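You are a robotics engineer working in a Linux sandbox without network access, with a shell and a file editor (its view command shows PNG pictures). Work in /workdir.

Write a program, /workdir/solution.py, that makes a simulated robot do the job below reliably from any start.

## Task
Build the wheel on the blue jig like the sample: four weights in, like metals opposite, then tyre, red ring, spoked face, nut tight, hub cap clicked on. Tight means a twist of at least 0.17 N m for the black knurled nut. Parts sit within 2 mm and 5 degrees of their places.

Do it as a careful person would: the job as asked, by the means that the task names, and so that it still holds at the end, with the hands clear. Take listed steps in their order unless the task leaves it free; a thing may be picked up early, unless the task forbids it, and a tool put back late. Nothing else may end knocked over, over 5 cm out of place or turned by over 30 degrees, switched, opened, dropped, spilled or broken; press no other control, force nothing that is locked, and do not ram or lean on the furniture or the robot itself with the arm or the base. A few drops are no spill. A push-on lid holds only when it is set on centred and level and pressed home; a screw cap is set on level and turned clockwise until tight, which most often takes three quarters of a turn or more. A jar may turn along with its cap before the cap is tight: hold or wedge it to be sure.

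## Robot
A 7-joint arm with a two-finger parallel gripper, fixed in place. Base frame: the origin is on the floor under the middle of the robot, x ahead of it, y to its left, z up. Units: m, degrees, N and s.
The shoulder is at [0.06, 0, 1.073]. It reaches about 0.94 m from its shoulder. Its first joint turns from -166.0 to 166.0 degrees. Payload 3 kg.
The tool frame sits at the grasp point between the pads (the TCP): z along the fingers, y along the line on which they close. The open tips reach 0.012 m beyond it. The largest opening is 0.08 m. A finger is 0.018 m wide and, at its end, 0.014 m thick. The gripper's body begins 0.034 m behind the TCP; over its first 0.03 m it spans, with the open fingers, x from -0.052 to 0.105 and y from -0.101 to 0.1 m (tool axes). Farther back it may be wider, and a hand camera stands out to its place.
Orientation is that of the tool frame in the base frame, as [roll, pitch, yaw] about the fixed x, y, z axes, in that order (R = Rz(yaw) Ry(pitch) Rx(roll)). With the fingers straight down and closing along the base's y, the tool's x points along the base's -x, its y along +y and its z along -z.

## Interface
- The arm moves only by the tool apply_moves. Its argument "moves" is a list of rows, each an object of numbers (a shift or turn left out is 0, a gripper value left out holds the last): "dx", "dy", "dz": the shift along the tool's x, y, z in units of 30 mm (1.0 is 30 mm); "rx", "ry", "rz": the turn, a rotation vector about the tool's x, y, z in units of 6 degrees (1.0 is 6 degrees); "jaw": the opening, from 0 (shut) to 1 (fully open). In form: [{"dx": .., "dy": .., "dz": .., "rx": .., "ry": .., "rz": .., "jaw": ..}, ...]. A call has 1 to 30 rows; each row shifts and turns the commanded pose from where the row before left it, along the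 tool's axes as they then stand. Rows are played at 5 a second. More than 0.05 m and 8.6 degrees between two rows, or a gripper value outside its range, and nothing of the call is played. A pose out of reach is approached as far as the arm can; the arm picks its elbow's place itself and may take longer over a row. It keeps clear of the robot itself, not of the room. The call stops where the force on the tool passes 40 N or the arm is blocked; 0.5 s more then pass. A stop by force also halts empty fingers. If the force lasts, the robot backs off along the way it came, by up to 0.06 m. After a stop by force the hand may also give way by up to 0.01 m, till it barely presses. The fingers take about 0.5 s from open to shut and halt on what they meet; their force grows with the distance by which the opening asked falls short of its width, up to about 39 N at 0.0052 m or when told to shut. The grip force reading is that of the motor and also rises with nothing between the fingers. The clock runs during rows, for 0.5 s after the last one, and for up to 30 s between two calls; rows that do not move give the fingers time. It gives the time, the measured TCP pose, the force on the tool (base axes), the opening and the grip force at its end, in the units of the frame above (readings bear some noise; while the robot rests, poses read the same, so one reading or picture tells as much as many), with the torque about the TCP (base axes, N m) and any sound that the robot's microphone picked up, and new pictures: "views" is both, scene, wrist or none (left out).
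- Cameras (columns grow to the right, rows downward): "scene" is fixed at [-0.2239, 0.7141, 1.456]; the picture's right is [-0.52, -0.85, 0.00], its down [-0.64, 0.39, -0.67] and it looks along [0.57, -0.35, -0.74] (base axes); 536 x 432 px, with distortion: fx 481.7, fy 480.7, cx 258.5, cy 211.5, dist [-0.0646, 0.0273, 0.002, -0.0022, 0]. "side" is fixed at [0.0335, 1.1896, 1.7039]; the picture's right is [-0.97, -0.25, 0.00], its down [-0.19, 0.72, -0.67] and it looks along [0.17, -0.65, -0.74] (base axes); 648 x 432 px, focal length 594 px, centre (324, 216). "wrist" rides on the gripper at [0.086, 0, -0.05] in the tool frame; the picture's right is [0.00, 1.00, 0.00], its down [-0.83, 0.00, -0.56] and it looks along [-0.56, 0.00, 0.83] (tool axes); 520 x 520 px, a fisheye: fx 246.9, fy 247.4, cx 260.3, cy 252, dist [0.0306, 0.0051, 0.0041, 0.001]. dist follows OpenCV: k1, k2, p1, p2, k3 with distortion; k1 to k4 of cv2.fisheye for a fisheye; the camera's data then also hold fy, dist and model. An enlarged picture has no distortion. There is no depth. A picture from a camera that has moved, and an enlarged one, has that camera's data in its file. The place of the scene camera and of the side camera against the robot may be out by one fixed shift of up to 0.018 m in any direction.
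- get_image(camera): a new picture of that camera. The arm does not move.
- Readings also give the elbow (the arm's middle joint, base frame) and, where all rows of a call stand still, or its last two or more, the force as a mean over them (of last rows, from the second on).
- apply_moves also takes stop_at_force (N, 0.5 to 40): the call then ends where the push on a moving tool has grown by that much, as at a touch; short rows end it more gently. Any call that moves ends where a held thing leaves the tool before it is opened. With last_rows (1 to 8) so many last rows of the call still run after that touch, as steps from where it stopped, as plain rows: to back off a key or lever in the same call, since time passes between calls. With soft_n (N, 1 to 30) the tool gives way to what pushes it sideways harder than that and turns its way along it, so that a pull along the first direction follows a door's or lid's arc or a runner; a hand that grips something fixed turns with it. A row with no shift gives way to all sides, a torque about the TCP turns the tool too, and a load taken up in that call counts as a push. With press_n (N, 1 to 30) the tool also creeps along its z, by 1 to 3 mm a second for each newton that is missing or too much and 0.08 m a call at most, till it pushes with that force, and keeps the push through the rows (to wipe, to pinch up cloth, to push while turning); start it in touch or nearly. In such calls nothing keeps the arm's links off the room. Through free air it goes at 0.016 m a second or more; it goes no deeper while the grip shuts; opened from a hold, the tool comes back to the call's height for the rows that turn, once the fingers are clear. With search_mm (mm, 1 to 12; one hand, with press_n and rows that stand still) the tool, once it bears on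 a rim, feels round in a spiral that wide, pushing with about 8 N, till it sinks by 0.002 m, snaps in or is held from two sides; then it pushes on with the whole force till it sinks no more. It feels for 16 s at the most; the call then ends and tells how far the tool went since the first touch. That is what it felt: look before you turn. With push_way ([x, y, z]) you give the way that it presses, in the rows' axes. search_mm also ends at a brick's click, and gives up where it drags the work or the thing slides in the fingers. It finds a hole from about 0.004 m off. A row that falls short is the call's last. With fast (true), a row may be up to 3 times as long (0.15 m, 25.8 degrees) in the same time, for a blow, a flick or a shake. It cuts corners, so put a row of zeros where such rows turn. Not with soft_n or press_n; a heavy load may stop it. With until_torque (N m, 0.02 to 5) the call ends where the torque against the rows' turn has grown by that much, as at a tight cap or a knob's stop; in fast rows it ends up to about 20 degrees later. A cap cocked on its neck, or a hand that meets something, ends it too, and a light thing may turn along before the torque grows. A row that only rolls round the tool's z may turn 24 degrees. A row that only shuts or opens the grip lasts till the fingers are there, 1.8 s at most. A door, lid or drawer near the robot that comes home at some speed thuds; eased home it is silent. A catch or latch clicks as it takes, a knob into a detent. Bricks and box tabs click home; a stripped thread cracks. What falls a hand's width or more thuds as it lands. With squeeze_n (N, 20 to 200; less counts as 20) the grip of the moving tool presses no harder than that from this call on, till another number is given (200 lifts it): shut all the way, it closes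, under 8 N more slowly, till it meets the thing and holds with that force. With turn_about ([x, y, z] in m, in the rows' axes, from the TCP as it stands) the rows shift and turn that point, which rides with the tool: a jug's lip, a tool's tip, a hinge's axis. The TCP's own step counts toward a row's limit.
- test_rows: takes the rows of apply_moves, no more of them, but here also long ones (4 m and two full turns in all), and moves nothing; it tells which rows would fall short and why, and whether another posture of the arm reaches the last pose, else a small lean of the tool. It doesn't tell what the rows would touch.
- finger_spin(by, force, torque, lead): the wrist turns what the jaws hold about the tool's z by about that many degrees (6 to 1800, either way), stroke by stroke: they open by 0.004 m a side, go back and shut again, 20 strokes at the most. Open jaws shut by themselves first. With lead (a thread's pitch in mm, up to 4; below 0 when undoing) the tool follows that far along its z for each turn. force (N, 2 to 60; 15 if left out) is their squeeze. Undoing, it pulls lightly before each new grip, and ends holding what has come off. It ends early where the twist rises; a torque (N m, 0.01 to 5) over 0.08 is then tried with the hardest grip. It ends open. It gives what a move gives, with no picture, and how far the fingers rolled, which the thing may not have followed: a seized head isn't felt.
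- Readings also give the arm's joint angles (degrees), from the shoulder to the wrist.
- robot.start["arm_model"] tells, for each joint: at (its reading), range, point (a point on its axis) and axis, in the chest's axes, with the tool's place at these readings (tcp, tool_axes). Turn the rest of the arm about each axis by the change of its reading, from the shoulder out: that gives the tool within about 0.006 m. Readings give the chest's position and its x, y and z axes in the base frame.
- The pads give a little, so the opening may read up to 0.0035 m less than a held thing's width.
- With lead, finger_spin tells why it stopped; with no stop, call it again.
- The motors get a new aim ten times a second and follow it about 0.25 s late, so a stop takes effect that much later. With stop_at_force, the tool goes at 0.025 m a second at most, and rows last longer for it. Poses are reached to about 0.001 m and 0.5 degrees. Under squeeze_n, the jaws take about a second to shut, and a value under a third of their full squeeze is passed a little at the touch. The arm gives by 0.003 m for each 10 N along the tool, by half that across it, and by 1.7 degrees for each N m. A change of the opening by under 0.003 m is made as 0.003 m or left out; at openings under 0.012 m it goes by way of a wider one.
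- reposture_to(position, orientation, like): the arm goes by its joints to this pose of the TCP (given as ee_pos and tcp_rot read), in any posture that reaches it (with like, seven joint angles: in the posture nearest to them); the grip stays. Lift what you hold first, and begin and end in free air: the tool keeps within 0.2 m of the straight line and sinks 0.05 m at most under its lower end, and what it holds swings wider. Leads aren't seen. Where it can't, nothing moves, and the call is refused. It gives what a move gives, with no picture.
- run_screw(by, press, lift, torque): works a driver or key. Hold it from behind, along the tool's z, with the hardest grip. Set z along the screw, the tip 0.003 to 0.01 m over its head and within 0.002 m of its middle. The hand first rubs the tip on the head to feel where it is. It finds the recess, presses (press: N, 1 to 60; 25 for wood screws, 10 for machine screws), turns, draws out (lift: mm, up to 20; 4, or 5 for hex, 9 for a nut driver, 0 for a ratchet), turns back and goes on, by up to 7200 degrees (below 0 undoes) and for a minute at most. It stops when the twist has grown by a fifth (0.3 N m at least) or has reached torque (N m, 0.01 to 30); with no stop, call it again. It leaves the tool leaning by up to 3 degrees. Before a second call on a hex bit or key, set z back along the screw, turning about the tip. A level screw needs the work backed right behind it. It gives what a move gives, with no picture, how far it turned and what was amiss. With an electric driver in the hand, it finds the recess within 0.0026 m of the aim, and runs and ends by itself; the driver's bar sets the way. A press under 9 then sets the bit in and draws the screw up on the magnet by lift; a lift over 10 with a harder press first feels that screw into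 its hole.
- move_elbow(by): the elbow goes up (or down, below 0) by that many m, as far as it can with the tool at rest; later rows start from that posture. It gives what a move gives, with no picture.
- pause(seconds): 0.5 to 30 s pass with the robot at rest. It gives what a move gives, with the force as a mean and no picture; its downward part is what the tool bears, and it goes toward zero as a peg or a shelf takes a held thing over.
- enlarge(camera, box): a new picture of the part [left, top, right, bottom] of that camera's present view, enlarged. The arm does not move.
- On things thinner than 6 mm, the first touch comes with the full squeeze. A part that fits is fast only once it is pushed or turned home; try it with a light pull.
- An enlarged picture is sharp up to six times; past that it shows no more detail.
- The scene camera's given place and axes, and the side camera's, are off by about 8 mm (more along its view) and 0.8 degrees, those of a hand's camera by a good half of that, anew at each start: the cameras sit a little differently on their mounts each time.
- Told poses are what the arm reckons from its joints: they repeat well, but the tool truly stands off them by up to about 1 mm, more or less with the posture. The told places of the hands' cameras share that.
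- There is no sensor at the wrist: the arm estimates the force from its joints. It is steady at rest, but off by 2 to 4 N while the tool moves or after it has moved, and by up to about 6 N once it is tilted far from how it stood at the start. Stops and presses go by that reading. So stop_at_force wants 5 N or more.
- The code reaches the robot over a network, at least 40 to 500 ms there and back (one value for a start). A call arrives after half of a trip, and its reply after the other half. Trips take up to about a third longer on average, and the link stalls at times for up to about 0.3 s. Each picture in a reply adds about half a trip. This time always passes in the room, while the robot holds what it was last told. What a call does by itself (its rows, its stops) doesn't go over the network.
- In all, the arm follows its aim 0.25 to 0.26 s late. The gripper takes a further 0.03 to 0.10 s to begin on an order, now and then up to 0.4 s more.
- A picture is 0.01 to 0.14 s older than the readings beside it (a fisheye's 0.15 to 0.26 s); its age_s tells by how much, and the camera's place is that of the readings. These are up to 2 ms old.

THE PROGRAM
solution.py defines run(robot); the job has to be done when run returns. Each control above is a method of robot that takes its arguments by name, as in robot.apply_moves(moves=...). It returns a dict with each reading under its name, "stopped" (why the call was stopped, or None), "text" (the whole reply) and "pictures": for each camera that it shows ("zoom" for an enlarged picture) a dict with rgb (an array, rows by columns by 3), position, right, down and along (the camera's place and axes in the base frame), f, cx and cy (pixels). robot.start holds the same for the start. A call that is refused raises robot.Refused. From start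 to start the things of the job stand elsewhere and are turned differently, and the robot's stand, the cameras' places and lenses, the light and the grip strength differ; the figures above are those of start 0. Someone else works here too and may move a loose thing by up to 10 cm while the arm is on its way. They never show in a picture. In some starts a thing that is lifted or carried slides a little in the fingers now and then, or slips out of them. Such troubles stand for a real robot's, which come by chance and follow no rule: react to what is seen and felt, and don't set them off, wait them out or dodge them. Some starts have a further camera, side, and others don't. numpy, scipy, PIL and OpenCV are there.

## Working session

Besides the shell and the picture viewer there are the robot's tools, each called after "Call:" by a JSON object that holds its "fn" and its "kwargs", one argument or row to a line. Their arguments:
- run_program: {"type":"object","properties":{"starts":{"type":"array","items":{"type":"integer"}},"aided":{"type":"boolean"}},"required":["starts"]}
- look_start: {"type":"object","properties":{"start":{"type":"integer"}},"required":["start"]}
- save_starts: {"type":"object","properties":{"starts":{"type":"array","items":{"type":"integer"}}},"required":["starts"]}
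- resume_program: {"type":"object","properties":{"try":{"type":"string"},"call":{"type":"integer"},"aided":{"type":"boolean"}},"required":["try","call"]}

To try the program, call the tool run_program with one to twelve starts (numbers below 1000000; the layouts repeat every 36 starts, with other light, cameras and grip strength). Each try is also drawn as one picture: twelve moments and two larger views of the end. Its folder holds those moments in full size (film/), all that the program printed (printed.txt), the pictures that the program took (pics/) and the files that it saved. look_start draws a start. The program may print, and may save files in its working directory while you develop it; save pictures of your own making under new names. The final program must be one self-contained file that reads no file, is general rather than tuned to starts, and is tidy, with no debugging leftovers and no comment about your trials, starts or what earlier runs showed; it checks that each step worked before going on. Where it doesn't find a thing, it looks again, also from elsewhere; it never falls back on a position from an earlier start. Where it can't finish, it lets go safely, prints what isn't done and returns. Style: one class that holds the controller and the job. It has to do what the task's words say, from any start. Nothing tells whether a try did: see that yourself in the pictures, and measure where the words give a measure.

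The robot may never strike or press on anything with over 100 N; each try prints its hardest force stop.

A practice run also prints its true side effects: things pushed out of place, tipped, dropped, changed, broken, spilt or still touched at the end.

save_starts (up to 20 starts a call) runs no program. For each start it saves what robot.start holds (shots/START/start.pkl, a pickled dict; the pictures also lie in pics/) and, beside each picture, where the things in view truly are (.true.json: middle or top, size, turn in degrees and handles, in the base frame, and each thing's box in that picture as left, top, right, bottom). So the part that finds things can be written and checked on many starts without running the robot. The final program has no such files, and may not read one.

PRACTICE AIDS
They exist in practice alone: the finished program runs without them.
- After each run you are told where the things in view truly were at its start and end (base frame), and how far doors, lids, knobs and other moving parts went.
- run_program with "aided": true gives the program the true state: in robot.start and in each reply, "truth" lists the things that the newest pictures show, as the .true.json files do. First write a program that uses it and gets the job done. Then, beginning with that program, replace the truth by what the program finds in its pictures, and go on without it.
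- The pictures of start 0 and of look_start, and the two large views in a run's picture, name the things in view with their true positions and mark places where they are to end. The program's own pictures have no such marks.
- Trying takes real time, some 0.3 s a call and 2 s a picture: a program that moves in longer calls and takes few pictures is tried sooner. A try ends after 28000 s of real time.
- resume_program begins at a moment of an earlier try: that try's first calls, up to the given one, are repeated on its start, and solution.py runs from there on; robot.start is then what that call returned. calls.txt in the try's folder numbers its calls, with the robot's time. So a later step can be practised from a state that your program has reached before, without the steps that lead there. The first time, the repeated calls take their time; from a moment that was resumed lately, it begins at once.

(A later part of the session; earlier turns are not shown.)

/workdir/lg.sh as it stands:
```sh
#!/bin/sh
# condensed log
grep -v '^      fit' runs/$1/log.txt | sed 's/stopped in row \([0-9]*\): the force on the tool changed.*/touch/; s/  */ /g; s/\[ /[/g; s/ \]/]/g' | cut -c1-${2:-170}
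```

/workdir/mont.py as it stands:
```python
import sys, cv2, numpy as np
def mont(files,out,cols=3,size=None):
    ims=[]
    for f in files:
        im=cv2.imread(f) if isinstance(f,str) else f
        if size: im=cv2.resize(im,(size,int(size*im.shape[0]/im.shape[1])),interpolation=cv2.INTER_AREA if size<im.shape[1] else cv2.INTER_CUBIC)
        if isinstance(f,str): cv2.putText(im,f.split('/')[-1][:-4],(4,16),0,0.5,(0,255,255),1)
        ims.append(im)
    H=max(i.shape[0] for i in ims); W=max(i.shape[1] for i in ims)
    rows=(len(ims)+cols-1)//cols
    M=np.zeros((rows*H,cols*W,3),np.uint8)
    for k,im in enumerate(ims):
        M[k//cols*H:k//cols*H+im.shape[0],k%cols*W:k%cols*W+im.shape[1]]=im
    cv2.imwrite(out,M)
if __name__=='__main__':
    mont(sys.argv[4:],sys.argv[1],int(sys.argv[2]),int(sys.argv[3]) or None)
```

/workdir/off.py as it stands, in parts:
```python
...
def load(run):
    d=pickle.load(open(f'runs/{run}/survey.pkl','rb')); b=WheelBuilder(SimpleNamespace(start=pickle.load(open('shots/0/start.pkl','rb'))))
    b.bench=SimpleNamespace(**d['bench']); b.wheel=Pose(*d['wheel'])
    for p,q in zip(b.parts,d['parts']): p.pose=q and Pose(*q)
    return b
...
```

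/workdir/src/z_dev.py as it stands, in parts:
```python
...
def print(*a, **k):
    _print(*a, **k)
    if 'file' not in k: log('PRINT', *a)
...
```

Call:
{"fn": "run_program", "kwargs": {
  "starts": [186,187,188,189,190,191,192,193,194,195,196,197],
  "aided": true
}}

```text
start 186: the program ran to its end; ended at 545 s after 354 calls; force stops 0; side effects: none; picture: runs/064_start186/film.png
truly, at the start (base frame, m): brass wheel weight middle [0.043, 0.732, 0.763], turned 5.0 degrees; brass wheel weight middle [0.201, 0.483, 0.763], turned -30.0 degrees; steel wheel weight middle [0.227, 0.681, 0.756], turned -176.0 degrees; steel wheel weight middle [0.259, 0.489, 0.763], turned 69.0 degrees; knobbly crawler tyre middle [0.274, 0.568, 0.768], turned 2.0 degrees; red bead ring middle [0.083, 0.65, 0.754], turned -140.0 degrees; spoked wheel face middle [0.173, 0.558, 0.754], turned -16.0 degrees; black knurled nut middle [0.168, 0.803, 0.757], turned 101.0 degrees; yellow hub cap middle [0.511, 0.552, 0.755], turned -109.0 degrees; brake knob middle [-0.224, 0.816, 0.909], turned to -0.0 degrees (shut -120.0, open 120.0); steering rate knob middle [-0.243, 0.828, 0.919], turned to -0.0 degrees (shut -120.0, open 120.0); throttle rate knob middle [-0.233, 0.844, 0.919], turned to -0.0 degrees (shut -120.0, open 120.0)
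truly, at the end (base frame, m): brass wheel weight middle [0.379, 0.67, 0.794], turned -26.0 degrees; brass wheel weight middle [0.411, 0.67, 0.794], turned -36.0 degrees; steel wheel weight middle [0.395, 0.654, 0.794], turned -155.0 degrees; steel wheel weight middle [0.395, 0.686, 0.794], turned -45.0 degrees; knobbly crawler tyre middle [0.396, 0.67, 0.794], turned -5.0 degrees; red bead ring middle [0.396, 0.67, 0.812], turned -167.0 degrees; spoked wheel face middle [0.395, 0.669, 0.816], turned -33.0 degrees; black knurled nut middle [0.395, 0.67, 0.827], turned -9.0 degrees; yellow hub cap middle [0.395, 0.67, 0.836], turned -97.0 degrees; grey rim barrel middle [0.395, 0.67, 0.799], turned 0.0 degrees; wooden weight block middle [0.25, 0.722, 0.756], turned -3.0 degrees; sample sign middle [0.56, 0.625, 0.763], turned 0.0 degrees; finished sample wheel middle [0.56, 0.72, 0.788], turned 0.0 degrees; steel parts dish middle [0.28, 0.835, 0.771], turned 0.0 degrees; parts scale tare button middle [0.555, 0.834, 0.769], slid to -0.0 (shut 0.0, open 0.002); parts scale middle [0.5, 0.92, 0.759], turned 0.0 degrees
truly, parts that move: brake knob turns from -120 (shut) to 120 (open) degrees: -0 at the start, -0 to -0 on the way, -0 at the end; steering rate knob turns from -120 (shut) to 120 (open) degrees: -0 at the start, -0 to -0 on the way, -0 at the end; throttle rate knob turns from -120 (shut) to 120 (open) degrees: -0 at the start, -0 to -0 on the way, -0 at the end; parts scale tare button slides from 0 (shut) to 2 (open) mm: -0 at the start, -0 to -0 on the way, -0 at the end; card flap turns from -15 (shut) to 120 (open) degrees: -0 at the start, -0 to -0 on the way, -0 at the end
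Trying again: the fingers didn't close on the steel weight
The wheel is built.

start 187: the program ran to its end; ended at 482 s after 318 calls; force stops 0; side effects: none; picture: runs/064_start187/film.png
truly, at the start (base frame, m): brass wheel weight middle [0.262, 0.622, 0.763], turned -35.0 degrees; brass wheel weight middle [0.309, 0.514, 0.763], turned -66.0 degrees; steel wheel weight middle [0.153, 0.599, 0.763], turned -16.0 degrees; steel wheel weight middle [0.284, 0.711, 0.763], turned 2.0 degrees; knobbly crawler tyre middle [0.387, 0.562, 0.768], turned -7.0 degrees; red bead ring middle [0.232, 0.528, 0.754], turned 97.0 degrees; spoked wheel face middle [0.219, 0.688, 0.754], turned -47.0 degrees; black knurled nut middle [0.346, 0.659, 0.757], turned 2.0 degrees; yellow hub cap middle [0.408, 0.66, 0.755], turned 84.0 degrees
truly, at the end (base frame, m): brass wheel weight middle [0.511, 0.671, 0.794], turned -39.0 degrees; brass wheel weight middle [0.479, 0.671, 0.794], turned -70.0 degrees; steel wheel weight middle [0.495, 0.654, 0.794], turned -122.0 degrees; steel wheel weight middle [0.495, 0.686, 0.794], turned -96.0 degrees; knobbly crawler tyre middle [0.495, 0.67, 0.794], turned -8.0 degrees; red bead ring middle [0.494, 0.671, 0.812], turned 40.0 degrees; spoked wheel face middle [0.494, 0.67, 0.816], turned -103.0 degrees; black knurled nut middle [0.495, 0.67, 0.827], turned -22.0 degrees; yellow hub cap middle [0.495, 0.67, 0.836], turned 48.0 degrees; grey rim barrel middle [0.495, 0.67, 0.799], turned 0.0 degrees; wooden weight block middle [0.357, 0.708, 0.756], turned 0.0 degrees; sample sign middle [0.66, 0.625, 0.763], turned 0.0 degrees; finished sample wheel middle [0.66, 0.72, 0.788], turned 0.0 degrees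; steel parts dish middle [0.38, 0.835, 0.771], turned 0.0 degrees; parts scale tare button middle [0.655, 0.834, 0.769], slid to -0.0 (shut 0.0, open 0.002); parts scale middle [0.6, 0.92, 0.759], turned 0.0 degrees
truly, parts that move: brake knob turns from -120 (shut) to 120 (open) degrees: -0 at the start, -0 to -0 on the way, -0 at the end; throttle rate knob turns from -120 (shut) to 120 (open) degrees: -0 at the start, -0 to -0 on the way, -0 at the end; parts scale tare button slides from 0 (shut) to 2 (open) mm: -0 at the start, -0 to -0 on the way, -0 at the end
The wheel is built.

start 188: the program ran to its end; ended at 620 s after 414 calls; force stops 0; side effects: none; picture: runs/064_start188/film.png
truly, at the start (base frame, m): brass wheel weight middle [0.21, 0.672, 0.763], turned -139.0 degrees; brass wheel weight middle [0.134, 0.513, 0.763], turned -141.0 degrees; steel wheel weight middle [0.187, 0.64, 0.763], turned 153.0 degrees; steel wheel weight middle [0.308, 0.708, 0.767], turned 0.0 degrees; knobbly crawler tyre middle [0.236, 0.543, 0.768], turned 10.0 degrees; red bead ring middle [0.064, 0.587, 0.754], turned -149.0 degrees; spoked wheel face middle [0.135, 0.705, 0.754], turned -25.0 degrees; black knurled nut middle [0.416, 0.745, 0.757], turned 15.0 degrees; yellow hub cap middle [0.427, 0.559, 0.755], turned -132.0 degrees; grey rim barrel middle [0.395, 0.67, 0.799], turned 0.0 degrees; sample sign middle [0.56, 0.625, 0.763], turned 0.0 degrees; wooden weight block middle [0.257, 0.708, 0.756], turned 0.0 degrees; finished sample wheel middle [0.56, 0.72, 0.788], turned 0.0 degrees
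truly, at the end (base frame, m): brass wheel weight middle [0.411, 0.669, 0.794], turned -154.0 degrees; brass wheel weight middle [0.379, 0.671, 0.794], turned -163.0 degrees; steel wheel weight middle [0.395, 0.654, 0.794], turned -16.0 degrees; steel wheel weight middle [0.396, 0.686, 0.794], turned -52.0 degrees; knobbly crawler tyre middle [0.396, 0.669, 0.794], turned 0.0 degrees; red bead ring middle [0.396, 0.669, 0.812], turned -174.0 degrees; spoked wheel face middle [0.396, 0.67, 0.816], turned -48.0 degrees; black knurled nut middle [0.395, 0.67, 0.827], turned -116.0 degrees; yellow hub cap middle [0.395, 0.67, 0.836], turned -93.0 degrees; grey rim barrel middle [0.395, 0.67, 0.799], turned -2.0 degrees; wooden weight block middle [0.256, 0.708, 0.756], turned 0.0 degrees; sample sign middle [0.56, 0.625, 0.763], turned 0.0 degrees; finished sample wheel middle [0.56, 0.72, 0.788], turned 0.0 degrees; steel parts dish middle [0.28, 0.835, 0.771], turned 0.0 degrees; parts scale tare button middle [0.555, 0.834, 0.769], slid to -0.0 (shut 0.0, open 0.002); parts scale middle [0.5, 0.92, 0.759], turned 0.0 degrees
truly, parts that move: brake knob turns from -120 (shut) to 120 (open) degrees: -0 at the start, -0 to -0 on the way, -0 at the end; steering rate knob turns from -120 (shut) to 120 (open) degrees: -0 at the start, -0 to -0 on the way, -0 at the end; parts scale tare button slides from 0 (shut) to 2 (open) mm: -0 at the start, -0 to -0 on the way, -0 at the end
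Trying again: the brass weight slipped out of the fingers
Trying again: the hand met something beside the brass weight
Trying again: the steel weight slipped out of the fingers
The wheel is built.

start 189: the program ran to its end; ended at 566 s after 343 calls; force stops 0; side effects: none; picture: runs/064_start189/film.png
truly, at the start (base frame, m): brass wheel weight middle [0.288, 0.684, 0.763], turned 67.0 degrees; brass wheel weight middle [0.14, 0.593, 0.763], turned -170.0 degrees; steel wheel weight middle [0.199, 0.542, 0.763], turned 127.0 degrees; steel wheel weight middle [0.264, 0.655, 0.763], turned 100.0 degrees; knobbly crawler tyre middle [0.281, 0.568, 0.768], turned -2.0 degrees; red bead ring middle [0.014, 0.59, 0.754], turned -39.0 degrees; spoked wheel face middle [0.135, 0.669, 0.754], turned 22.0 degrees; black knurled nut middle [0.485, 0.616, 0.757], turned 148.0 degrees; yellow hub cap middle [0.368, 0.502, 0.755], turned 4.0 degrees
truly, at the end (base frame, m): brass wheel weight middle [0.41, 0.67, 0.794], turned 32.0 degrees; brass wheel weight middle [0.379, 0.67, 0.794], turned 165.0 degrees; steel wheel weight middle [0.394, 0.654, 0.794], turned 27.0 degrees; steel wheel weight middle [0.395, 0.686, 0.794], turned -2.0 degrees; knobbly crawler tyre middle [0.394, 0.67, 0.794], turned -9.0 degrees; red bead ring middle [0.394, 0.67, 0.812], turned -72.0 degrees; spoked wheel face middle [0.395, 0.67, 0.816], turned 0.0 degrees; black knurled nut middle [0.395, 0.67, 0.827], turned 13.0 degrees; yellow hub cap middle [0.395, 0.67, 0.836], turned 9.0 degrees; grey rim barrel middle [0.395, 0.67, 0.799], turned 0.0 degrees; wooden weight block middle [0.257, 0.708, 0.756], turned 0.0 degrees; sample sign middle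 [0.56, 0.625, 0.763], turned 0.0 degrees; finished sample wheel middle [0.56, 0.72, 0.788], turned 0.0 degrees; steel parts dish middle [0.28, 0.835, 0.771], turned 0.0 degrees; parts scale tare button middle [0.555, 0.834, 0.769], slid to -0.0 (shut 0.0, open 0.002); parts scale middle [0.5, 0.92, 0.759], turned 0.0 degrees
truly, parts that move: brake knob turns from -120 (shut) to 120 (open) degrees: -0 at the start, -0 to -0 on the way, -0 at the end; parts scale tare button slides from 0 (shut) to 2 (open) mm: -0 at the start, -0 to -0 on the way, -0 at the end
Trying again: the fingers didn't close on the nut
The wheel is built.

start 190: the program ran to its end; ended at 497 s after 330 calls; force stops 0; side effects: none; picture: runs/064_start190/film.png
truly, at the start (base frame, m): brass wheel weight middle [0.276, 0.592, 0.763], turned 124.0 degrees; brass wheel weight middle [0.374, 0.592, 0.763], turned 101.0 degrees; steel wheel weight middle [0.203, 0.511, 0.763], turned 126.0 degrees; steel wheel weight middle [0.264, 0.445, 0.763], turned -81.0 degrees; knobbly crawler tyre middle [0.375, 0.511, 0.768], turned 2.0 degrees; red bead ring middle [0.268, 0.523, 0.754], turned 65.0 degrees; spoked wheel face middle [0.144, 0.508, 0.754], turned -114.0 degrees; black knurled nut middle [0.197, 0.595, 0.757], turned -16.0 degrees; yellow hub cap middle [0.564, 0.486, 0.755], turned -53.0 degrees
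truly, at the end (base frame, m): brass wheel weight middle [0.479, 0.62, 0.794], turned 108.0 degrees; brass wheel weight middle [0.511, 0.621, 0.794], turned 66.0 degrees; steel wheel weight middle [0.495, 0.604, 0.794], turned 20.0 degrees; steel wheel weight middle [0.494, 0.636, 0.794], turned -174.0 degrees; knobbly crawler tyre middle [0.495, 0.621, 0.794], turned 1.0 degrees; red bead ring middle [0.495, 0.62, 0.812], turned 51.0 degrees; spoked wheel face middle [0.495, 0.621, 0.816], turned -145.0 degrees; black knurled nut middle [0.495, 0.62, 0.827], turned -110.0 degrees; yellow hub cap middle [0.495, 0.62, 0.836], turned -40.0 degrees; grey rim barrel middle [0.495, 0.62, 0.799], turned 1.0 degrees; wooden weight block middle [0.357, 0.658, 0.756], turned 0.0 degrees; sample sign middle [0.66, 0.575, 0.763], turned 0.0 degrees; finished sample wheel middle [0.66, 0.67, 0.788], turned 0.0 degrees; steel parts dish middle [0.38, 0.785, 0.771], turned 0.0 degrees; parts scale tare button middle [0.655, 0.784, 0.769], slid to -0.0 (shut 0.0, open 0.002); fresh cell middle [0.198, 0.75, 0.759], turned 0.0 degrees
truly, parts that move: brake knob turns from -120 (shut) to 120 (open) degrees: -0 at the start, -0 to -0 on the way, -0 at the end; top amber parts case right latch turns from 0 (shut) to 90 (open) degrees: -0 at the start, -0 to -0 on the way, -0 at the end; middle amber parts case right latch turns from 0 (shut) to 90 (open) degrees: -0 at the start, -0 to -0 on the way, -0 at the end; parts scale tare button slides from 0 (shut) to 2 (open) mm: -0 at the start, -0 to -0 on the way, -0 at the end
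Trying again: the nut slipped out of the fingers
The wheel is built.

start 191: the program ran to its end; ended at 493 s after 331 calls; force stops 0; side effects: none; picture: runs/064_start191/film.png
truly, at the start (base frame, m): brass wheel weight middle [0.101, 0.727, 0.763], turned -67.0 degrees; brass wheel weight middle [0.217, 0.572, 0.763], turned 22.0 degrees; steel wheel weight middle [0.229, 0.71, 0.763], turned -7.0 degrees; steel wheel weight middle [0.283, 0.707, 0.763], turned -133.0 degrees; knobbly crawler tyre middle [0.295, 0.618, 0.768], turned 4.0 degrees; red bead ring middle [0.152, 0.556, 0.754], turned -27.0 degrees; spoked wheel face middle [0.18, 0.681, 0.754], turned 1.0 degrees; black knurled nut middle [0.091, 0.647, 0.757], turned 152.0 degrees; yellow hub cap middle [0.543, 0.632, 0.755], turned 54.0 degrees
truly, at the end (base frame, m): brass wheel weight middle [0.38, 0.72, 0.794], turned -100.0 degrees; brass wheel weight middle [0.411, 0.72, 0.794], turned 10.0 degrees; steel wheel weight middle [0.396, 0.704, 0.794], turned -108.0 degrees; steel wheel weight middle [0.396, 0.736, 0.794], turned -66.0 degrees; knobbly crawler tyre middle [0.396, 0.72, 0.794], turned -4.0 degrees; red bead ring middle [0.396, 0.72, 0.812], turned -59.0 degrees; spoked wheel face middle [0.396, 0.72, 0.816], turned -67.0 degrees; black knurled nut middle [0.395, 0.72, 0.827], turned 25.0 degrees; yellow hub cap middle [0.395, 0.72, 0.836], turned 128.0 degrees; grey rim barrel middle [0.395, 0.72, 0.799], turned 0.0 degrees; wooden weight block middle [0.257, 0.758, 0.756], turned 0.0 degrees; sample sign middle [0.56, 0.675, 0.763], turned 0.0 degrees; finished sample wheel middle [0.56, 0.77, 0.788], turned 0.0 degrees; steel parts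 dish middle [0.28, 0.885, 0.771], turned 0.0 degrees; parts scale tare button middle [0.555, 0.884, 0.769], slid to -0.0 (shut 0.0, open 0.002); parts scale middle [0.5, 0.97, 0.759], turned 0.0 degrees
truly, parts that move: brake knob turns from -120 (shut) to 120 (open) degrees: -0 at the start, -0 to -0 on the way, -0 at the end; throttle rate knob turns from -120 (shut) to 120 (open) degrees: -0 at the start, -0 to -0 on the way, -0 at the end; steering rate knob turns from -120 (shut) to 120 (open) degrees: -0 at the start, -0 to -0 on the way, -0 at the end; parts scale tare button slides from 0 (shut) to 2 (open) mm: -0 at the start, -0 to -0 on the way, -0 at the end
Trying again: the nut slipped out of the fingers
The wheel is built.

start 192: the program ran to its end; ended at 1353 s after 698 calls; force stops 0; side effects: none; picture: runs/064_start192/film.png
truly, at the start (base frame, m): brass wheel weight middle [0.262, 0.41, 0.763], turned 54.0 degrees; brass wheel weight middle [0.135, 0.408, 0.763], turned -114.0 degrees; steel wheel weight middle [0.274, 0.608, 0.767], turned 0.0 degrees; steel wheel weight middle [0.208, 0.639, 0.763], turned -12.0 degrees; knobbly crawler tyre middle [0.285, 0.509, 0.768], turned 16.0 degrees; red bead ring middle [0.12, 0.599, 0.754], turned -59.0 degrees; spoked wheel face middle [0.068, 0.468, 0.754], turned 18.0 degrees; black knurled nut middle [0.492, 0.465, 0.757], turned -114.0 degrees; yellow hub cap middle [0.483, 0.595, 0.755], turned 5.0 degrees; fresh cell middle [0.041, 0.7, 0.759], turned 0.0 degrees; fresh cell middle [0.06, 0.7, 0.759], turned 0.0 degrees; fresh cell middle [0.079, 0.7, 0.759], turned 0.0 degrees; cell tray middle [0.07, 0.7, 0.759], turned 0.0 degrees; fresh cell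 middle [0.098, 0.7, 0.759], turned 0.0 degrees; wooden weight block middle [0.257, 0.608, 0.756], turned 0.0 degrees; transmitter middle [-0.27, 0.755, 0.846], turned -31.0 degrees
truly, at the end (base frame, m): brass wheel weight middle [0.411, 0.57, 0.794], turned 53.0 degrees; brass wheel weight middle [0.379, 0.569, 0.794], turned -131.0 degrees; steel wheel weight middle [0.395, 0.586, 0.794], turned -130.0 degrees; steel wheel weight middle [0.395, 0.554, 0.794], turned 163.0 degrees; knobbly crawler tyre middle [0.395, 0.57, 0.794], turned 11.0 degrees; red bead ring middle [0.395, 0.57, 0.812], turned -77.0 degrees; spoked wheel face middle [0.316, 0.568, 0.775], turned -81.0 degrees; black knurled nut middle [0.467, 0.404, 0.757], turned -114.0 degrees; yellow hub cap middle [0.483, 0.595, 0.755], turned 5.0 degrees; grey rim barrel middle [0.395, 0.57, 0.799], turned 0.0 degrees; wooden weight block middle [0.257, 0.607, 0.756], turned 0.0 degrees; sample sign middle [0.56, 0.525, 0.763], turned 0.0 degrees; finished sample wheel middle [0.56, 0.62, 0.788], turned 0.0 degrees
truly, parts that move: top amber parts case right latch turns from 0 (shut) to 90 (open) degrees: -0 at the start, -0 to -0 on the way, -0 at the end; middle amber parts case right latch turns from 0 (shut) to 90 (open) degrees: -0 at the start, -0 to -0 on the way, -0 at the end; parts scale tare button slides from 0 (shut) to 2 (open) mm: -0 at the start, -0 to -0 on the way, -0 at the end; brake knob turns from -120 (shut) to 120 (open) degrees: -0 at the start, -0 to -0 on the way, -0 at the end; throttle rate knob turns from -120 (shut) to 120 (open) degrees: -0 at the start, -0 to -0 on the way, -0 at the end; steering rate knob turns from -120 (shut) to 120 (open) degrees: -0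 at the start, -0 to -0 on the way, -0 at the end; throttle trim knob turns from -120 (shut) to 120 (open) degrees: -0 at the start, -0 to -0 on the way, -0 at the end
Trying again: the spoked face slipped out of the fingers
Trying again: the spoked face wasn't found
Trying again: the spoked face wasn't found
Trying again: the spoked face wasn't found
Trying again: the spoked face wasn't found
Giving up: the spoked face wasn't found
Not done: spoked face, nut, hub cap

start 193: the program ran to its end; ended at 445 s after 324 calls; force stops 1, the hardest at 40 N; side effects: none; picture: runs/064_start193/film.png
truly, at the start (base frame, m): brass wheel weight middle [0.107, 0.749, 0.763], turned 153.0 degrees; brass wheel weight middle [0.015, 0.625, 0.763], turned 6.0 degrees; steel wheel weight middle [0.056, 0.649, 0.763], turned 100.0 degrees; steel wheel weight middle [-0.004, 0.662, 0.763], turned -63.0 degrees; knobbly crawler tyre middle [0.163, 0.626, 0.768], turned 59.0 degrees; red bead ring middle [0.03, 0.789, 0.754], turned 179.0 degrees; spoked wheel face middle [0.149, 0.785, 0.754], turned -40.0 degrees; black knurled nut middle [0.106, 0.543, 0.757], turned -135.0 degrees; yellow hub cap middle [0.396, 0.563, 0.755], turned -32.0 degrees; sample sign middle [0.378, 0.435, 0.763], turned -45.0 degrees; finished sample wheel middle [0.445, 0.502, 0.788], turned -45.0 degrees; grey rim barrel middle [0.293, 0.583, 0.799], turned -45.0 degrees; parts scale tare button middle [0.523, 0.586, 0.769], slid to -0.0 (shut 0.0, open 0.002)
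truly, at the end (base frame, m): brass wheel weight middle [0.305, 0.572, 0.794], turned 82.0 degrees; brass wheel weight middle [0.282, 0.595, 0.794], turned -57.0 degrees; steel wheel weight middle [0.305, 0.595, 0.794], turned 114.0 degrees; steel wheel weight middle [0.283, 0.572, 0.794], turned -56.0 degrees; knobbly crawler tyre middle [0.294, 0.583, 0.794], turned 42.0 degrees; red bead ring middle [0.295, 0.583, 0.812], turned 158.0 degrees; spoked wheel face middle [0.294, 0.583, 0.816], turned -113.0 degrees; black knurled nut middle [0.294, 0.583, 0.827], turned 131.0 degrees; yellow hub cap middle [0.294, 0.583, 0.836], turned -5.0 degrees; grey rim barrel middle [0.294, 0.583, 0.799], turned -44.0 degrees; sample sign middle [0.378, 0.435, 0.763], turned -45.0 degrees; finished sample wheel middle [0.445, 0.502, 0.788], turned -45.0 degrees; wooden weight block middle [0.223, 0.708, 0.756], turned -45.0 degrees; parts scale tare button middle [0.523, 0.586, 0.769], slid to -0.0 (shut 0.0, open 0.002); steel parts dish middle [0.329, 0.781, 0.771], turned -45.0 degrees; parts scale middle [0.544, 0.686, 0.759], turned -45.0 degrees
truly, parts that move: parts scale tare button slides from 0 (shut) to 2 (open) mm: -0 at the start, -0 to -0 on the way, -0 at the end; bath start key slides from 0 (shut) to 2 (open) mm: -0 at the start, -0 to -0 on the way, -0 at the end; bath timer dial turns from -60 (shut) to 60 (open) degrees: -0 at the start, -0 to -0 on the way, -0 at the end
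Trying again: the hand met something beside the spoked face
Trying again: the arm didn't get where it was sent
The wheel is built.

start 194: the program ran to its end; ended at 635 s after 343 calls; force stops 0; side effects: none; picture: runs/064_start194/film.png
truly, at the start (base frame, m): brass wheel weight middle [0.171, 0.74, 0.763], turned 86.0 degrees; brass wheel weight middle [0.241, 0.749, 0.763], turned 42.0 degrees; steel wheel weight middle [0.404, 0.56, 0.763], turned 63.0 degrees; steel wheel weight middle [0.36, 0.56, 0.763], turned 119.0 degrees; knobbly crawler tyre middle [0.367, 0.635, 0.768], turned 0.0 degrees; red bead ring middle [0.257, 0.632, 0.754], turned -13.0 degrees; spoked wheel face middle [0.155, 0.656, 0.754], turned 102.0 degrees; black knurled nut middle [0.204, 0.59, 0.757], turned -142.0 degrees; yellow hub cap middle [0.35, 0.712, 0.755], turned -58.0 degrees
truly, at the end (base frame, m): brass wheel weight middle [0.479, 0.72, 0.794], turned 80.0 degrees; brass wheel weight middle [0.511, 0.72, 0.794], turned 42.0 degrees; steel wheel weight middle [0.495, 0.736, 0.794], turned -23.0 degrees; steel wheel weight middle [0.495, 0.704, 0.794], turned 154.0 degrees; knobbly crawler tyre middle [0.494, 0.72, 0.794], turned -11.0 degrees; red bead ring middle [0.494, 0.719, 0.812], turned 10.0 degrees; spoked wheel face middle [0.494, 0.72, 0.816], turned 116.0 degrees; black knurled nut middle [0.495, 0.72, 0.827], turned 161.0 degrees; yellow hub cap middle [0.495, 0.72, 0.836], turned -27.0 degrees; grey rim barrel middle [0.495, 0.72, 0.799], turned 2.0 degrees; wooden weight block middle [0.357, 0.758, 0.756], turned 0.0 degrees; sample sign middle [0.66, 0.675, 0.763], turned 0.0 degrees; finished sample wheel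 middle [0.66, 0.77, 0.788], turned 0.0 degrees; steel parts dish middle [0.38, 0.885, 0.771], turned 0.0 degrees; parts scale tare button middle [0.655, 0.884, 0.769], slid to -0.0 (shut 0.0, open 0.002); parts scale middle [0.6, 0.97, 0.759], turned 0.0 degrees
truly, parts that move: brake knob turns from -120 (shut) to 120 (open) degrees: -0 at the start, -0 to -0 on the way, -0 at the end; steering rate knob turns from -120 (shut) to 120 (open) degrees: -0 at the start, -0 to -0 on the way, -0 at the end; throttle rate knob turns from -120 (shut) to 120 (open) degrees: -0 at the start, -0 to -0 on the way, -0 at the end; throttle trim knob turns from -120 (shut) to 120 (open) degrees: -0 at the start, -0 to -0 on the way, -0 at the end; steering trim knob turns from -120 (shut) to 120 (open) degrees: -0 at the start, -0 to -0 on the way, -0 at the end; parts scale tare button slides from 0 (shut) to 2 (open) mm: -0 at the start, -0 to -0 on the way, -0 at the end
The wheel is built.

start 195: the program ran to its end; ended at 444 s after 316 calls; force stops 0; side effects: none; picture: runs/064_start195/film.png
truly, at the start (base frame, m): brass wheel weight middle [0.146, 0.585, 0.763], turned 89.0 degrees; brass wheel weight middle [0.138, 0.677, 0.763], turned -11.0 degrees; steel wheel weight middle [0.266, 0.507, 0.763], turned 3.0 degrees; steel wheel weight middle [0.309, 0.503, 0.763], turned 68.0 degrees; knobbly crawler tyre middle [0.303, 0.608, 0.768], turned 179.0 degrees; red bead ring middle [0.096, 0.532, 0.754], turned -96.0 degrees; spoked wheel face middle [0.213, 0.658, 0.754], turned 0.0 degrees; black knurled nut middle [0.22, 0.53, 0.757], turned 21.0 degrees; yellow hub cap middle [0.528, 0.587, 0.755], turned 25.0 degrees
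truly, at the end (base frame, m): brass wheel weight middle [0.461, 0.67, 0.794], turned 79.0 degrees; brass wheel weight middle [0.429, 0.671, 0.794], turned -35.0 degrees; steel wheel weight middle [0.445, 0.655, 0.794], turned -87.0 degrees; steel wheel weight middle [0.445, 0.686, 0.794], turned -24.0 degrees; knobbly crawler tyre middle [0.444, 0.67, 0.794], turned 173.0 degrees; red bead ring middle [0.444, 0.67, 0.812], turned -125.0 degrees; spoked wheel face middle [0.444, 0.67, 0.816], turned -20.0 degrees; black knurled nut middle [0.445, 0.67, 0.827], turned -72.0 degrees; yellow hub cap middle [0.445, 0.67, 0.836], turned 34.0 degrees; grey rim barrel middle [0.445, 0.67, 0.799], turned 0.0 degrees; wooden weight block middle [0.307, 0.708, 0.756], turned 0.0 degrees; sample sign middle [0.61, 0.625, 0.763], turned 0.0 degrees; finished sample wheel middle [0.61, 0.72, 0.788], turned 0.0 degrees; steel parts dish middle [0.33, 0.835, 0.771], turned 0.0 degrees; parts scale tare button middle [0.605, 0.834, 0.769], slid to -0.0 (shut 0.0, open 0.002); parts scale middle [0.55, 0.92, 0.759], turned 0.0 degrees
truly, parts that move: brake knob turns from -120 (shut) to 120 (open) degrees: -0 at the start, -0 to -0 on the way, -0 at the end; throttle rate knob turns from -120 (shut) to 120 (open) degrees: -0 at the start, -0 to -0 on the way, -0 at the end; parts scale tare button slides from 0 (shut) to 2 (open) mm: -0 at the start, -0 to -0 on the way, -0 at the end
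The wheel is built.

start 196: the program ran to its end; ended at 626 s after 343 calls; force stops 0; side effects: none; picture: runs/064_start196/film.png
truly, at the start (base frame, m): brass wheel weight middle [0.26, 0.714, 0.763], turned -132.0 degrees; brass wheel weight middle [-0.001, 0.61, 0.763], turned -31.0 degrees; steel wheel weight middle [0.229, 0.728, 0.763], turned 68.0 degrees; steel wheel weight middle [0.239, 0.772, 0.767], turned 5.0 degrees; knobbly crawler tyre middle [0.218, 0.641, 0.768], turned 0.0 degrees; red bead ring middle [0.098, 0.608, 0.754], turned -133.0 degrees; spoked wheel face middle [0.118, 0.698, 0.754], turned 163.0 degrees; black knurled nut middle [0.367, 0.624, 0.757], turned 101.0 degrees; yellow hub cap middle [0.216, 0.556, 0.755], turned -175.0 degrees
truly, at the end (base frame, m): brass wheel weight middle [0.36, 0.721, 0.794], turned -154.0 degrees; brass wheel weight middle [0.329, 0.72, 0.794], turned -65.0 degrees; steel wheel weight middle [0.345, 0.704, 0.794], turned -59.0 degrees; steel wheel weight middle [0.345, 0.736, 0.794], turned 164.0 degrees; knobbly crawler tyre middle [0.344, 0.72, 0.794], turned -4.0 degrees; red bead ring middle [0.344, 0.72, 0.812], turned -153.0 degrees; spoked wheel face middle [0.344, 0.72, 0.816], turned 148.0 degrees; black knurled nut middle [0.345, 0.72, 0.827], turned -33.0 degrees; yellow hub cap middle [0.345, 0.72, 0.836], turned 177.0 degrees; grey rim barrel middle [0.345, 0.72, 0.799], turned 1.0 degrees; wooden weight block middle [0.188, 0.767, 0.756], turned 5.0 degrees; sample sign middle [0.51, 0.675, 0.763], turned 0.0 degrees; finished sample wheel middle [0.51, 0.77, 0.788], turned 0.0 degrees; steel parts dish middle [0.23, 0.885, 0.771], turned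 0.0 degrees; parts scale tare button middle [0.505, 0.884, 0.769], slid to -0.0 (shut 0.0, open 0.002); parts scale middle [0.45, 0.97, 0.759], turned 0.0 degrees
truly, parts that move: brake knob turns from -120 (shut) to 120 (open) degrees: -0 at the start, -0 to -0 on the way, -0 at the end; throttle rate knob turns from -120 (shut) to 120 (open) degrees: -0 at the start, -0 to -0 on the way, -0 at the end; parts scale tare button slides from 0 (shut) to 2 (open) mm: -0 at the start, -0 to -0 on the way, -0 at the end
Trying again: the tyre slipped out of the fingers
Trying again: the fingers didn't close on the red ring
The wheel is built.

start 197: the program ran to its end; ended at 503 s after 348 calls; force stops 0; side effects: none; picture: runs/064_start197/film.png
truly, at the start (base frame, m): brass wheel weight middle [0.08, 0.714, 0.763], turned 104.0 degrees; brass wheel weight middle [0.261, 0.786, 0.763], turned -19.0 degrees; steel wheel weight middle [0.043, 0.613, 0.763], turned 36.0 degrees; steel wheel weight middle [0.082, 0.551, 0.763], turned -7.0 degrees; knobbly crawler tyre middle [0.267, 0.635, 0.768], turned 0.0 degrees; red bead ring middle [0.156, 0.597, 0.754], turned 7.0 degrees; spoked wheel face middle [0.143, 0.713, 0.754], turned 75.0 degrees; black knurled nut middle [0.234, 0.553, 0.757], turned 91.0 degrees; yellow hub cap middle [0.216, 0.713, 0.755], turned 25.0 degrees
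truly, at the end (base frame, m): brass wheel weight middle [0.379, 0.72, 0.794], turned 81.0 degrees; brass wheel weight middle [0.411, 0.72, 0.794], turned -30.0 degrees; steel wheel weight middle [0.395, 0.704, 0.794], turned -89.0 degrees; steel wheel weight middle [0.395, 0.736, 0.794], turned 27.0 degrees; knobbly crawler tyre middle [0.395, 0.72, 0.794], turned -7.0 degrees; red bead ring middle [0.395, 0.72, 0.812], turned 146.0 degrees; spoked wheel face middle [0.395, 0.72, 0.816], turned 21.0 degrees; black knurled nut middle [0.395, 0.72, 0.827], turned 45.0 degrees; yellow hub cap middle [0.395, 0.72, 0.836], turned -3.0 degrees; grey rim barrel middle [0.395, 0.72, 0.799], turned 0.0 degrees; wooden weight block middle [0.257, 0.759, 0.756], turned 0.0 degrees; sample sign middle [0.56, 0.675, 0.763], turned 0.0 degrees; finished sample wheel middle [0.56, 0.77, 0.788], turned 0.0 degrees; steel parts dish middle [0.28, 0.886, 0.771], turned 0.0 degrees; parts scale tare button middle [0.555, 0.884, 0.769], slid to -0.0 (shut 0.0, open 0.002); parts scale middle [0.5, 0.97, 0.759], turned 0.0 degrees
truly, parts that move: brake knob turns from -120 (shut) to 120 (open) degrees: -0 at the start, -0 to -0 on the way, -0 at the end; steering trim knob turns from -120 (shut) to 120 (open) degrees: -0 at the start, -0 to -0 on the way, -0 at the end; throttle rate knob turns from -120 (shut) to 120 (open) degrees: -0 at the start, -0 to -0 on the way, -0 at the end; steering rate knob turns from -120 (shut) to 120 (open) degrees: -0 at the start, -0 to -0 on the way, -0 at the end; parts scale tare button slides from 0 (shut) to 2 (open) mm: -0 at the start, -0 to -0 on the way, -0 at the end
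Trying again: the red ring slipped out of the fingers
The wheel is built.
```

```bash
cd /workdir && sh lg.sh 064_start192 170 | sed -n '/fit_part face/,$p' | head -24; echo; sh lg.sh 064_start193 170 | sed -n '/fit_part face/,/fit_part nut/p' | head -24; ls runs/064_start192/film runs/064_start192/ch*
```

```text
258s c196 > fit_part face
 plan face -> cost 5 w 50 held 5.5 lean 0>0 roll 0 sw 302>300 tilt 0>0
 sight face 8 -> [68.6 467.5 750.] t0 0.8036
 c202 {} at [394.9 571.2 861.6] F [-0.6, 0.6, 1.2] T [-0.18, -0.15, 0.07] w 0.0 29.1 stopped in row 10: the held thing left the tool; the commanded pose is now the measur
PRINT Trying again: the spoked face slipped out of the fingers
274s c206 > fit_part face
 changed [-44. -8. 58.] 0.23
285s c214 > search 
 sight face 14 -> [538.3 519.9 750.] t0 0.04921
 sight face 14 -> [644.8 435.6 750.] t0 0.05323
 sight face 14 -> [330.9 725.5 750.] t0 0.04827
 sight face 14 -> [288.3 678.8 750.] t0 0.03782
 sight face 14 -> [538.3 519.6 754.] t0 0.04772
 sight face 14 -> [319.2 697.9 753.9] t0 0.05603
 sight face 14 -> [369.7 360.6 750.] t0 0.04857
 sight face 14 -> [557.3 345.7 753.7] t0 0.05004
 sight face 14 -> [537.5 520.6 750.] t0 0.04381
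 sight face 14 -> [320.7 699.4 750.] t0 0.05144
 sight face 14 -> [369.4 360.8 754.3] t0 0.05024
 sight face 14 -> [236.6 701.5 754.1] t0 0.04545
LOST face TRUE [-79.3 -1.2 9.1] t90 err [79.3 1.2 -9.1]
PRINT Trying again: the spoked face wasn't found
487s c303 > fit_part face
 changed [-42. -16. 58.] 0.26

241s c199 > fit_part face
 plan face -> cost 6 w 50 held 5.5 lean 0>0 roll 0 sw 294>301 tilt 0>0
 sight face 8 -> [149.6 785.3 750.] t0 0.7678
 c202 {} at [149.5 784.9 774.1] F [-0.2, 0.6, -1.2] T [-0.13, 0.05, 0.15] w 0.0592 0.1 touch
 c203 {'stop_at_force': 10} at [149.6 785.9 774.3] F [-0.2, 0.5, -0.3] T [-0.13, 0.03, 0.23] w 0.0589 0.0 touch
PRINT Trying again: the hand met something beside the spoked face
253s c206 > fit_part face
253s c206 > search 
 sight face 14 -> [149. 785.3 750.] t0 0.7351
 sight face 14 -> [149.4 784.8 750.] t0 0.707
FOUND face [-145. 201. -61.5] t0.0 f78 TRUE [-145.4 201.2 -11.8] t0 err [0.4 -0.2 0.5]
 plan face -> cost 6 w 50 held 5.5 lean 0>0 roll 0 sw 358>301 tilt 0>0
 sight face 8 -> [149.4 785.5 750.] t0 0.8245
FOUND face [-0.1 -0. 0.5] t0.2 f86 TRUE [-0.5 0.5 50.3] t0 err [0.5 -0.5 0.4]
285s c231 > fit_part nut
runs/064_start192/ch078.pkl
runs/064_start192/ch124.pkl
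runs/064_start192/ch174.pkl
runs/064_start192/ch224.pkl
runs/064_start192/ch274.pkl

runs/064_start192/film:
00_0s.png
01_43s.png
02_102s.png
03_144s.png
04_210s.png
05_296s.png
06_483s.png
07_673s.png
08_839s.png
09_985s.png
10_1219s.png
11_1353s.png
```

```bash
cd /workdir && sh lg.sh 064_start193 200 | sed -n '/fit_part nut/,$p' | head -24; python3 - <<'EOF'
import glob,cv2
from mont import mont
fs=sorted(glob.glob('runs/064_start192/pics/2[01]*_wrist.png'))[:6]; print(fs)
mont([cv2.imread(f) for f in fs[:4]],'m.png',4,420)
EOF
```

```text
285s c231 > fit_part nut
 plan nut -> cost 1 w 24 held 5.8 lean 0>0 roll 0 sw 297>301 tilt 0>0
 sight nut 8 -> [107.3 543. 750.] t0 0.5694
304s c245 > screw_down nut
stroke 36 lean 0 swings 372 92
 c247 {} at [294.7 583. 849.6] F [-0.5, 0.6, -0.5] T [-0.07, -0.07, 0.25] w 0.0325 0.2 stopped in row 3: the force on the tool passed its limit at 40 N (the readings are from after the stop); the c 
twists
PRINT Trying again: the arm didn't get where it was sent
311s c250 > fit_part nut
311s c250 > screw_down nut
stroke 36 lean 0 swings 372 92
 screw_down -> True
twists 7| -2| 2| -16| -6| 0| 9| 2| 11| 24| 38 18 30 15 29| 2
FOUND nut [-0.6 0.3 -0.1] t0.2 f96 TRUE [-0.6 -0.6 61.] t0 err [0.1 0.9 0.2]
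418s c303 > fit_part cap
 plan cap -> cost 5 w 20 held 4.5 lean 0>0 roll 0 sw 286>301 tilt 0>0
 sight cap 8 -> [396.3 562.8 750.] t0 0.801
 c316 {'stop_at_force': 25} at [293.6 583.6 847.1] F [-1.6, -0.5, 3.1] T [-0.05, -0.02, 0.21] w 0.0183 40.1 touch
FOUND cap [-0.6 0.3 -0.2] t0.1 f104 TRUE [-0.6 -0.6 70.] t0 err [0. 0.9 -0.2]
PRINT The wheel is built.
mount [1.3 0.3 2.4 0.2 0.1 -0.1] wheel [294.6 583.6 766.] cpu 63.34909853
['runs/064_start192/pics/200_wrist.png', 'runs/064_start192/pics/202_wrist.png']
```

View /workdir/m.png

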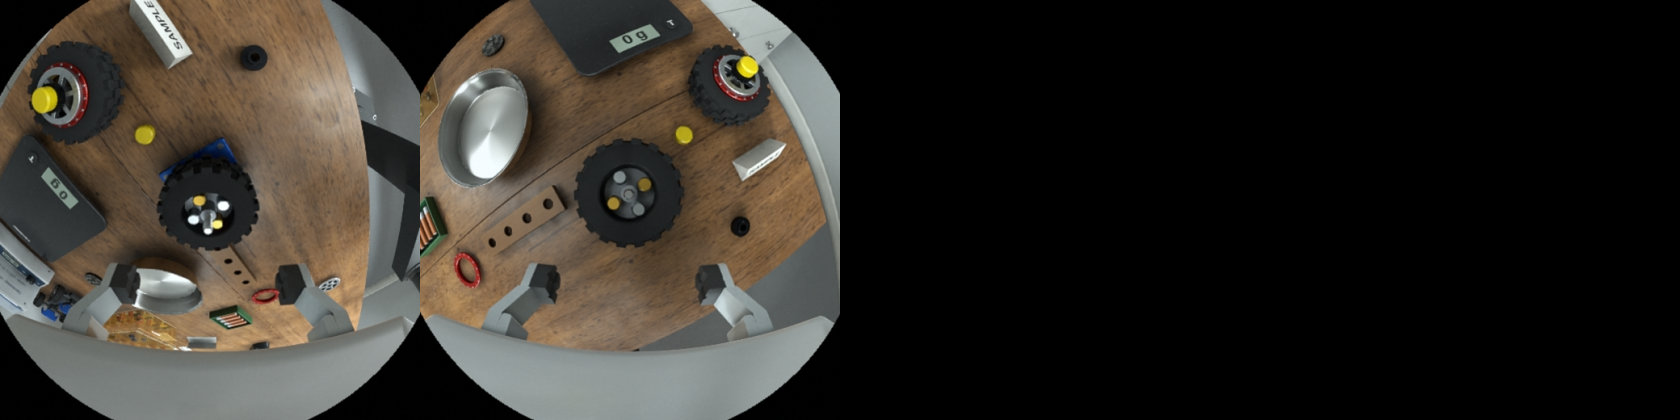

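```bash
cd /workdir && ls runs/064_start192/pics | grep wrist.png | sed -n '30,50p' | tr '\n' ' '; python3 - <<'EOF'
import pickle,cv2,glob
from mont import mont
b,a,foot,size=pickle.load(open('runs/064_start192/ch078.pkl','rb'))
ims=[v[0]['rgb'][...,::-1] for v in a]+[cv2.imread('runs/064_start192/film/11_1353s.png')]
mont(ims,'m.png',3,520)
EOF
sed -n '240,250p' runs/064_start193/calls.txt
```

```text
223_wrist.png 237_wrist.png 240_wrist.png 242_wrist.png 244_wrist.png 246_wrist.png 248_wrist.png 251_wrist.png 253_wrist.png 261_wrist.png 264_wrist.png 269_wrist.png 272_wrist.png 276_wrist.png 277_wrist.png 278_wrist.png 279_wrist.png 280_wrist.png 281_wrist.png 282_wrist.png 283_wrist.png 240 298.2 s apply_moves
241 299.1 s apply_moves
242 299.9 s apply_moves
243 300.0 s enlarge
244 303.3 s apply_moves
245 304.2 s apply_moves
246 305.8 s apply_moves
247 306.8 s apply_moves
248 307.6 s apply_moves
249 309.1 s apply_moves
250 311.4 s reposture_to
```

View /workdir/m.png

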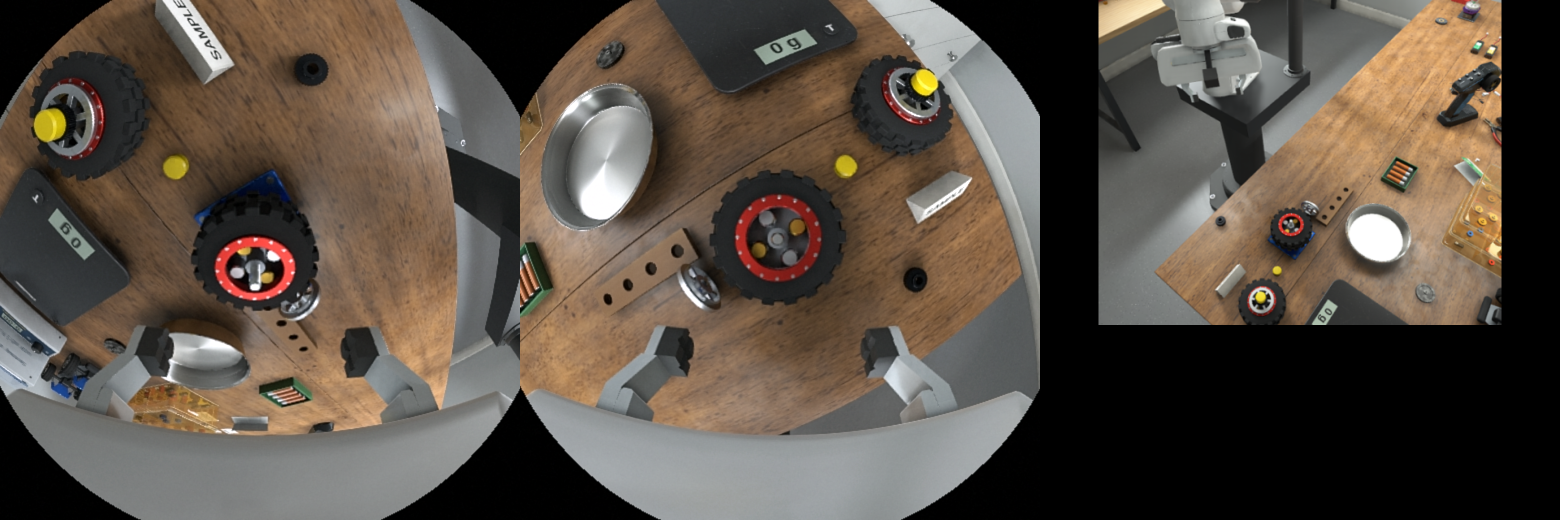

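```bash
cd /workdir && echo natural drops; for k in "spoked face" "red ring" tyre nut "hub cap" weight; do echo "$k $(grep -l "$k slipped" runs/0[3-6]*/log.txt | wc -l)"; done; grep -E "^(FOUND|LOST) (face|ring|tyre)" runs/*/log.txt | grep -E "TRUE \[[^]]*\] t([2-9][0-9]|1[0-9][0-9])" | awk -F: '!s[$1]++' | cut -c6-150; head -30 src/z_flip.py | cut -c1-170; cat > solution.py <<'EOF'
import numpy as np, cv2
def run(robot):
    print(robot.start['ee_pos'], robot.start['tcp_rot'], robot.start['grip_width'])
    r = robot.enlarge(camera='wrist', box=[180, 170, 340, 330]); cv2.imwrite('z.png', r['pictures']['zoom']['rgb'][..., ::-1])
    r = robot.get_image(camera='wrist')
    print([(t['name'], t['centre'], t['tilt']) for t in r['truth'] if 'nut' in t['name'] or 'barrel' in t['name']])
    r = robot.apply_moves(moves=[{'dz': (r['ee_pos'][2] - 0.8422) / 0.06}] * 2, stop_at_force=6); print(r['ee_pos'], r['stopped'], r['ft_force'])
    r = robot.enlarge(camera='wrist', box=[180, 200, 340, 360]); cv2.imwrite('z2.png', r['pictures']['zoom']['rgb'][..., ::-1])
EOF
```

```text
natural drops
spoked face 5
red ring 7
tyre 7
nut 3
hub cap 0
weight 10
027_start116/log.txt:FOUND face [10.3 28.4  3.3] t19.6 f103 TRUE [10.7 29.7 54. ] t20 err [ 0.2  0.  -0.7]
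027_start118/log.txt:LOST tyre TRUE [10.5  5.1 42.9] t32 err [-10.5  -5.1 -42.9]
035_start129/log.txt:FOUND tyre [ 1.  -2.2 20.5] t32.4 f58 TRUE [  8.1 -10.2  44.3] t33 err [-1.   0.5  1.4]
064_start192/log.txt:LOST face TRUE [-79.3  -1.2   9.1] t90 err [79.3  1.2 -9.1]


_sg = standing_grips
def run(robot):
    global standing_grips
    b = WheelBuilder(Spy(robot)); CUR.append(b)
    try:
        b.survey()
        for part in b.parts[7:]:
            shape = part.kind.shape
            b.set_aside(part)
            for tips in ((0,), (82, 90), (172, 180, 188), (90, 98), (0, -8, 8)):
                if tips != (0,):
                    standing_grips = lambda kind, shallow: fallen_grips(kind)
                    g = b.bench_goals(shape, part.pose.at); spots = g.at[::7 * 24]
                    goals = all_round([np.r_[p[:2], BENCH] for p in spots], 15, [resting(shape, t) for t in tips])
                    if not b.take(part, goals): log('no plan'); break
                    goal, _ = b.best_pose(goals, b.grip, finger_points(b.held_width, 9 * MM), b.posts())
                    b.put_down(goals); standing_grips = _sg
                    part.pose = levelled(shape, goal, part.seen_at)
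                aim = middle(shape, part.pose)
                b.hover_over(aim); s, q = b.sight(part, resting_place(shape, part.pose), 14)
                views, looks = b.look_twice(aim, aim, 0.033)
                pose = fit_twice(looks, shape, [centred(shape, aim, axes) for axes in every_way(shape)], 12)
                log('STATE', part.key, tips, truth(b, part, aim), 'fit', pose and (round(tilt(pose)), (middle(shape, pose) - aim) / MM), f'f{len(FITS) - 1}')
                pickle.dump(dict(key=part.key, tip=tips[0], pose=tuple(part.pose), views=[tuple(v) for v, _ in looks]), open(f'state{len(FITS):03d}.pkl', 'wb'))
    except Exception: traceback.print_exc(file=LOG); print(traceback.format_exc()[-400:])
```

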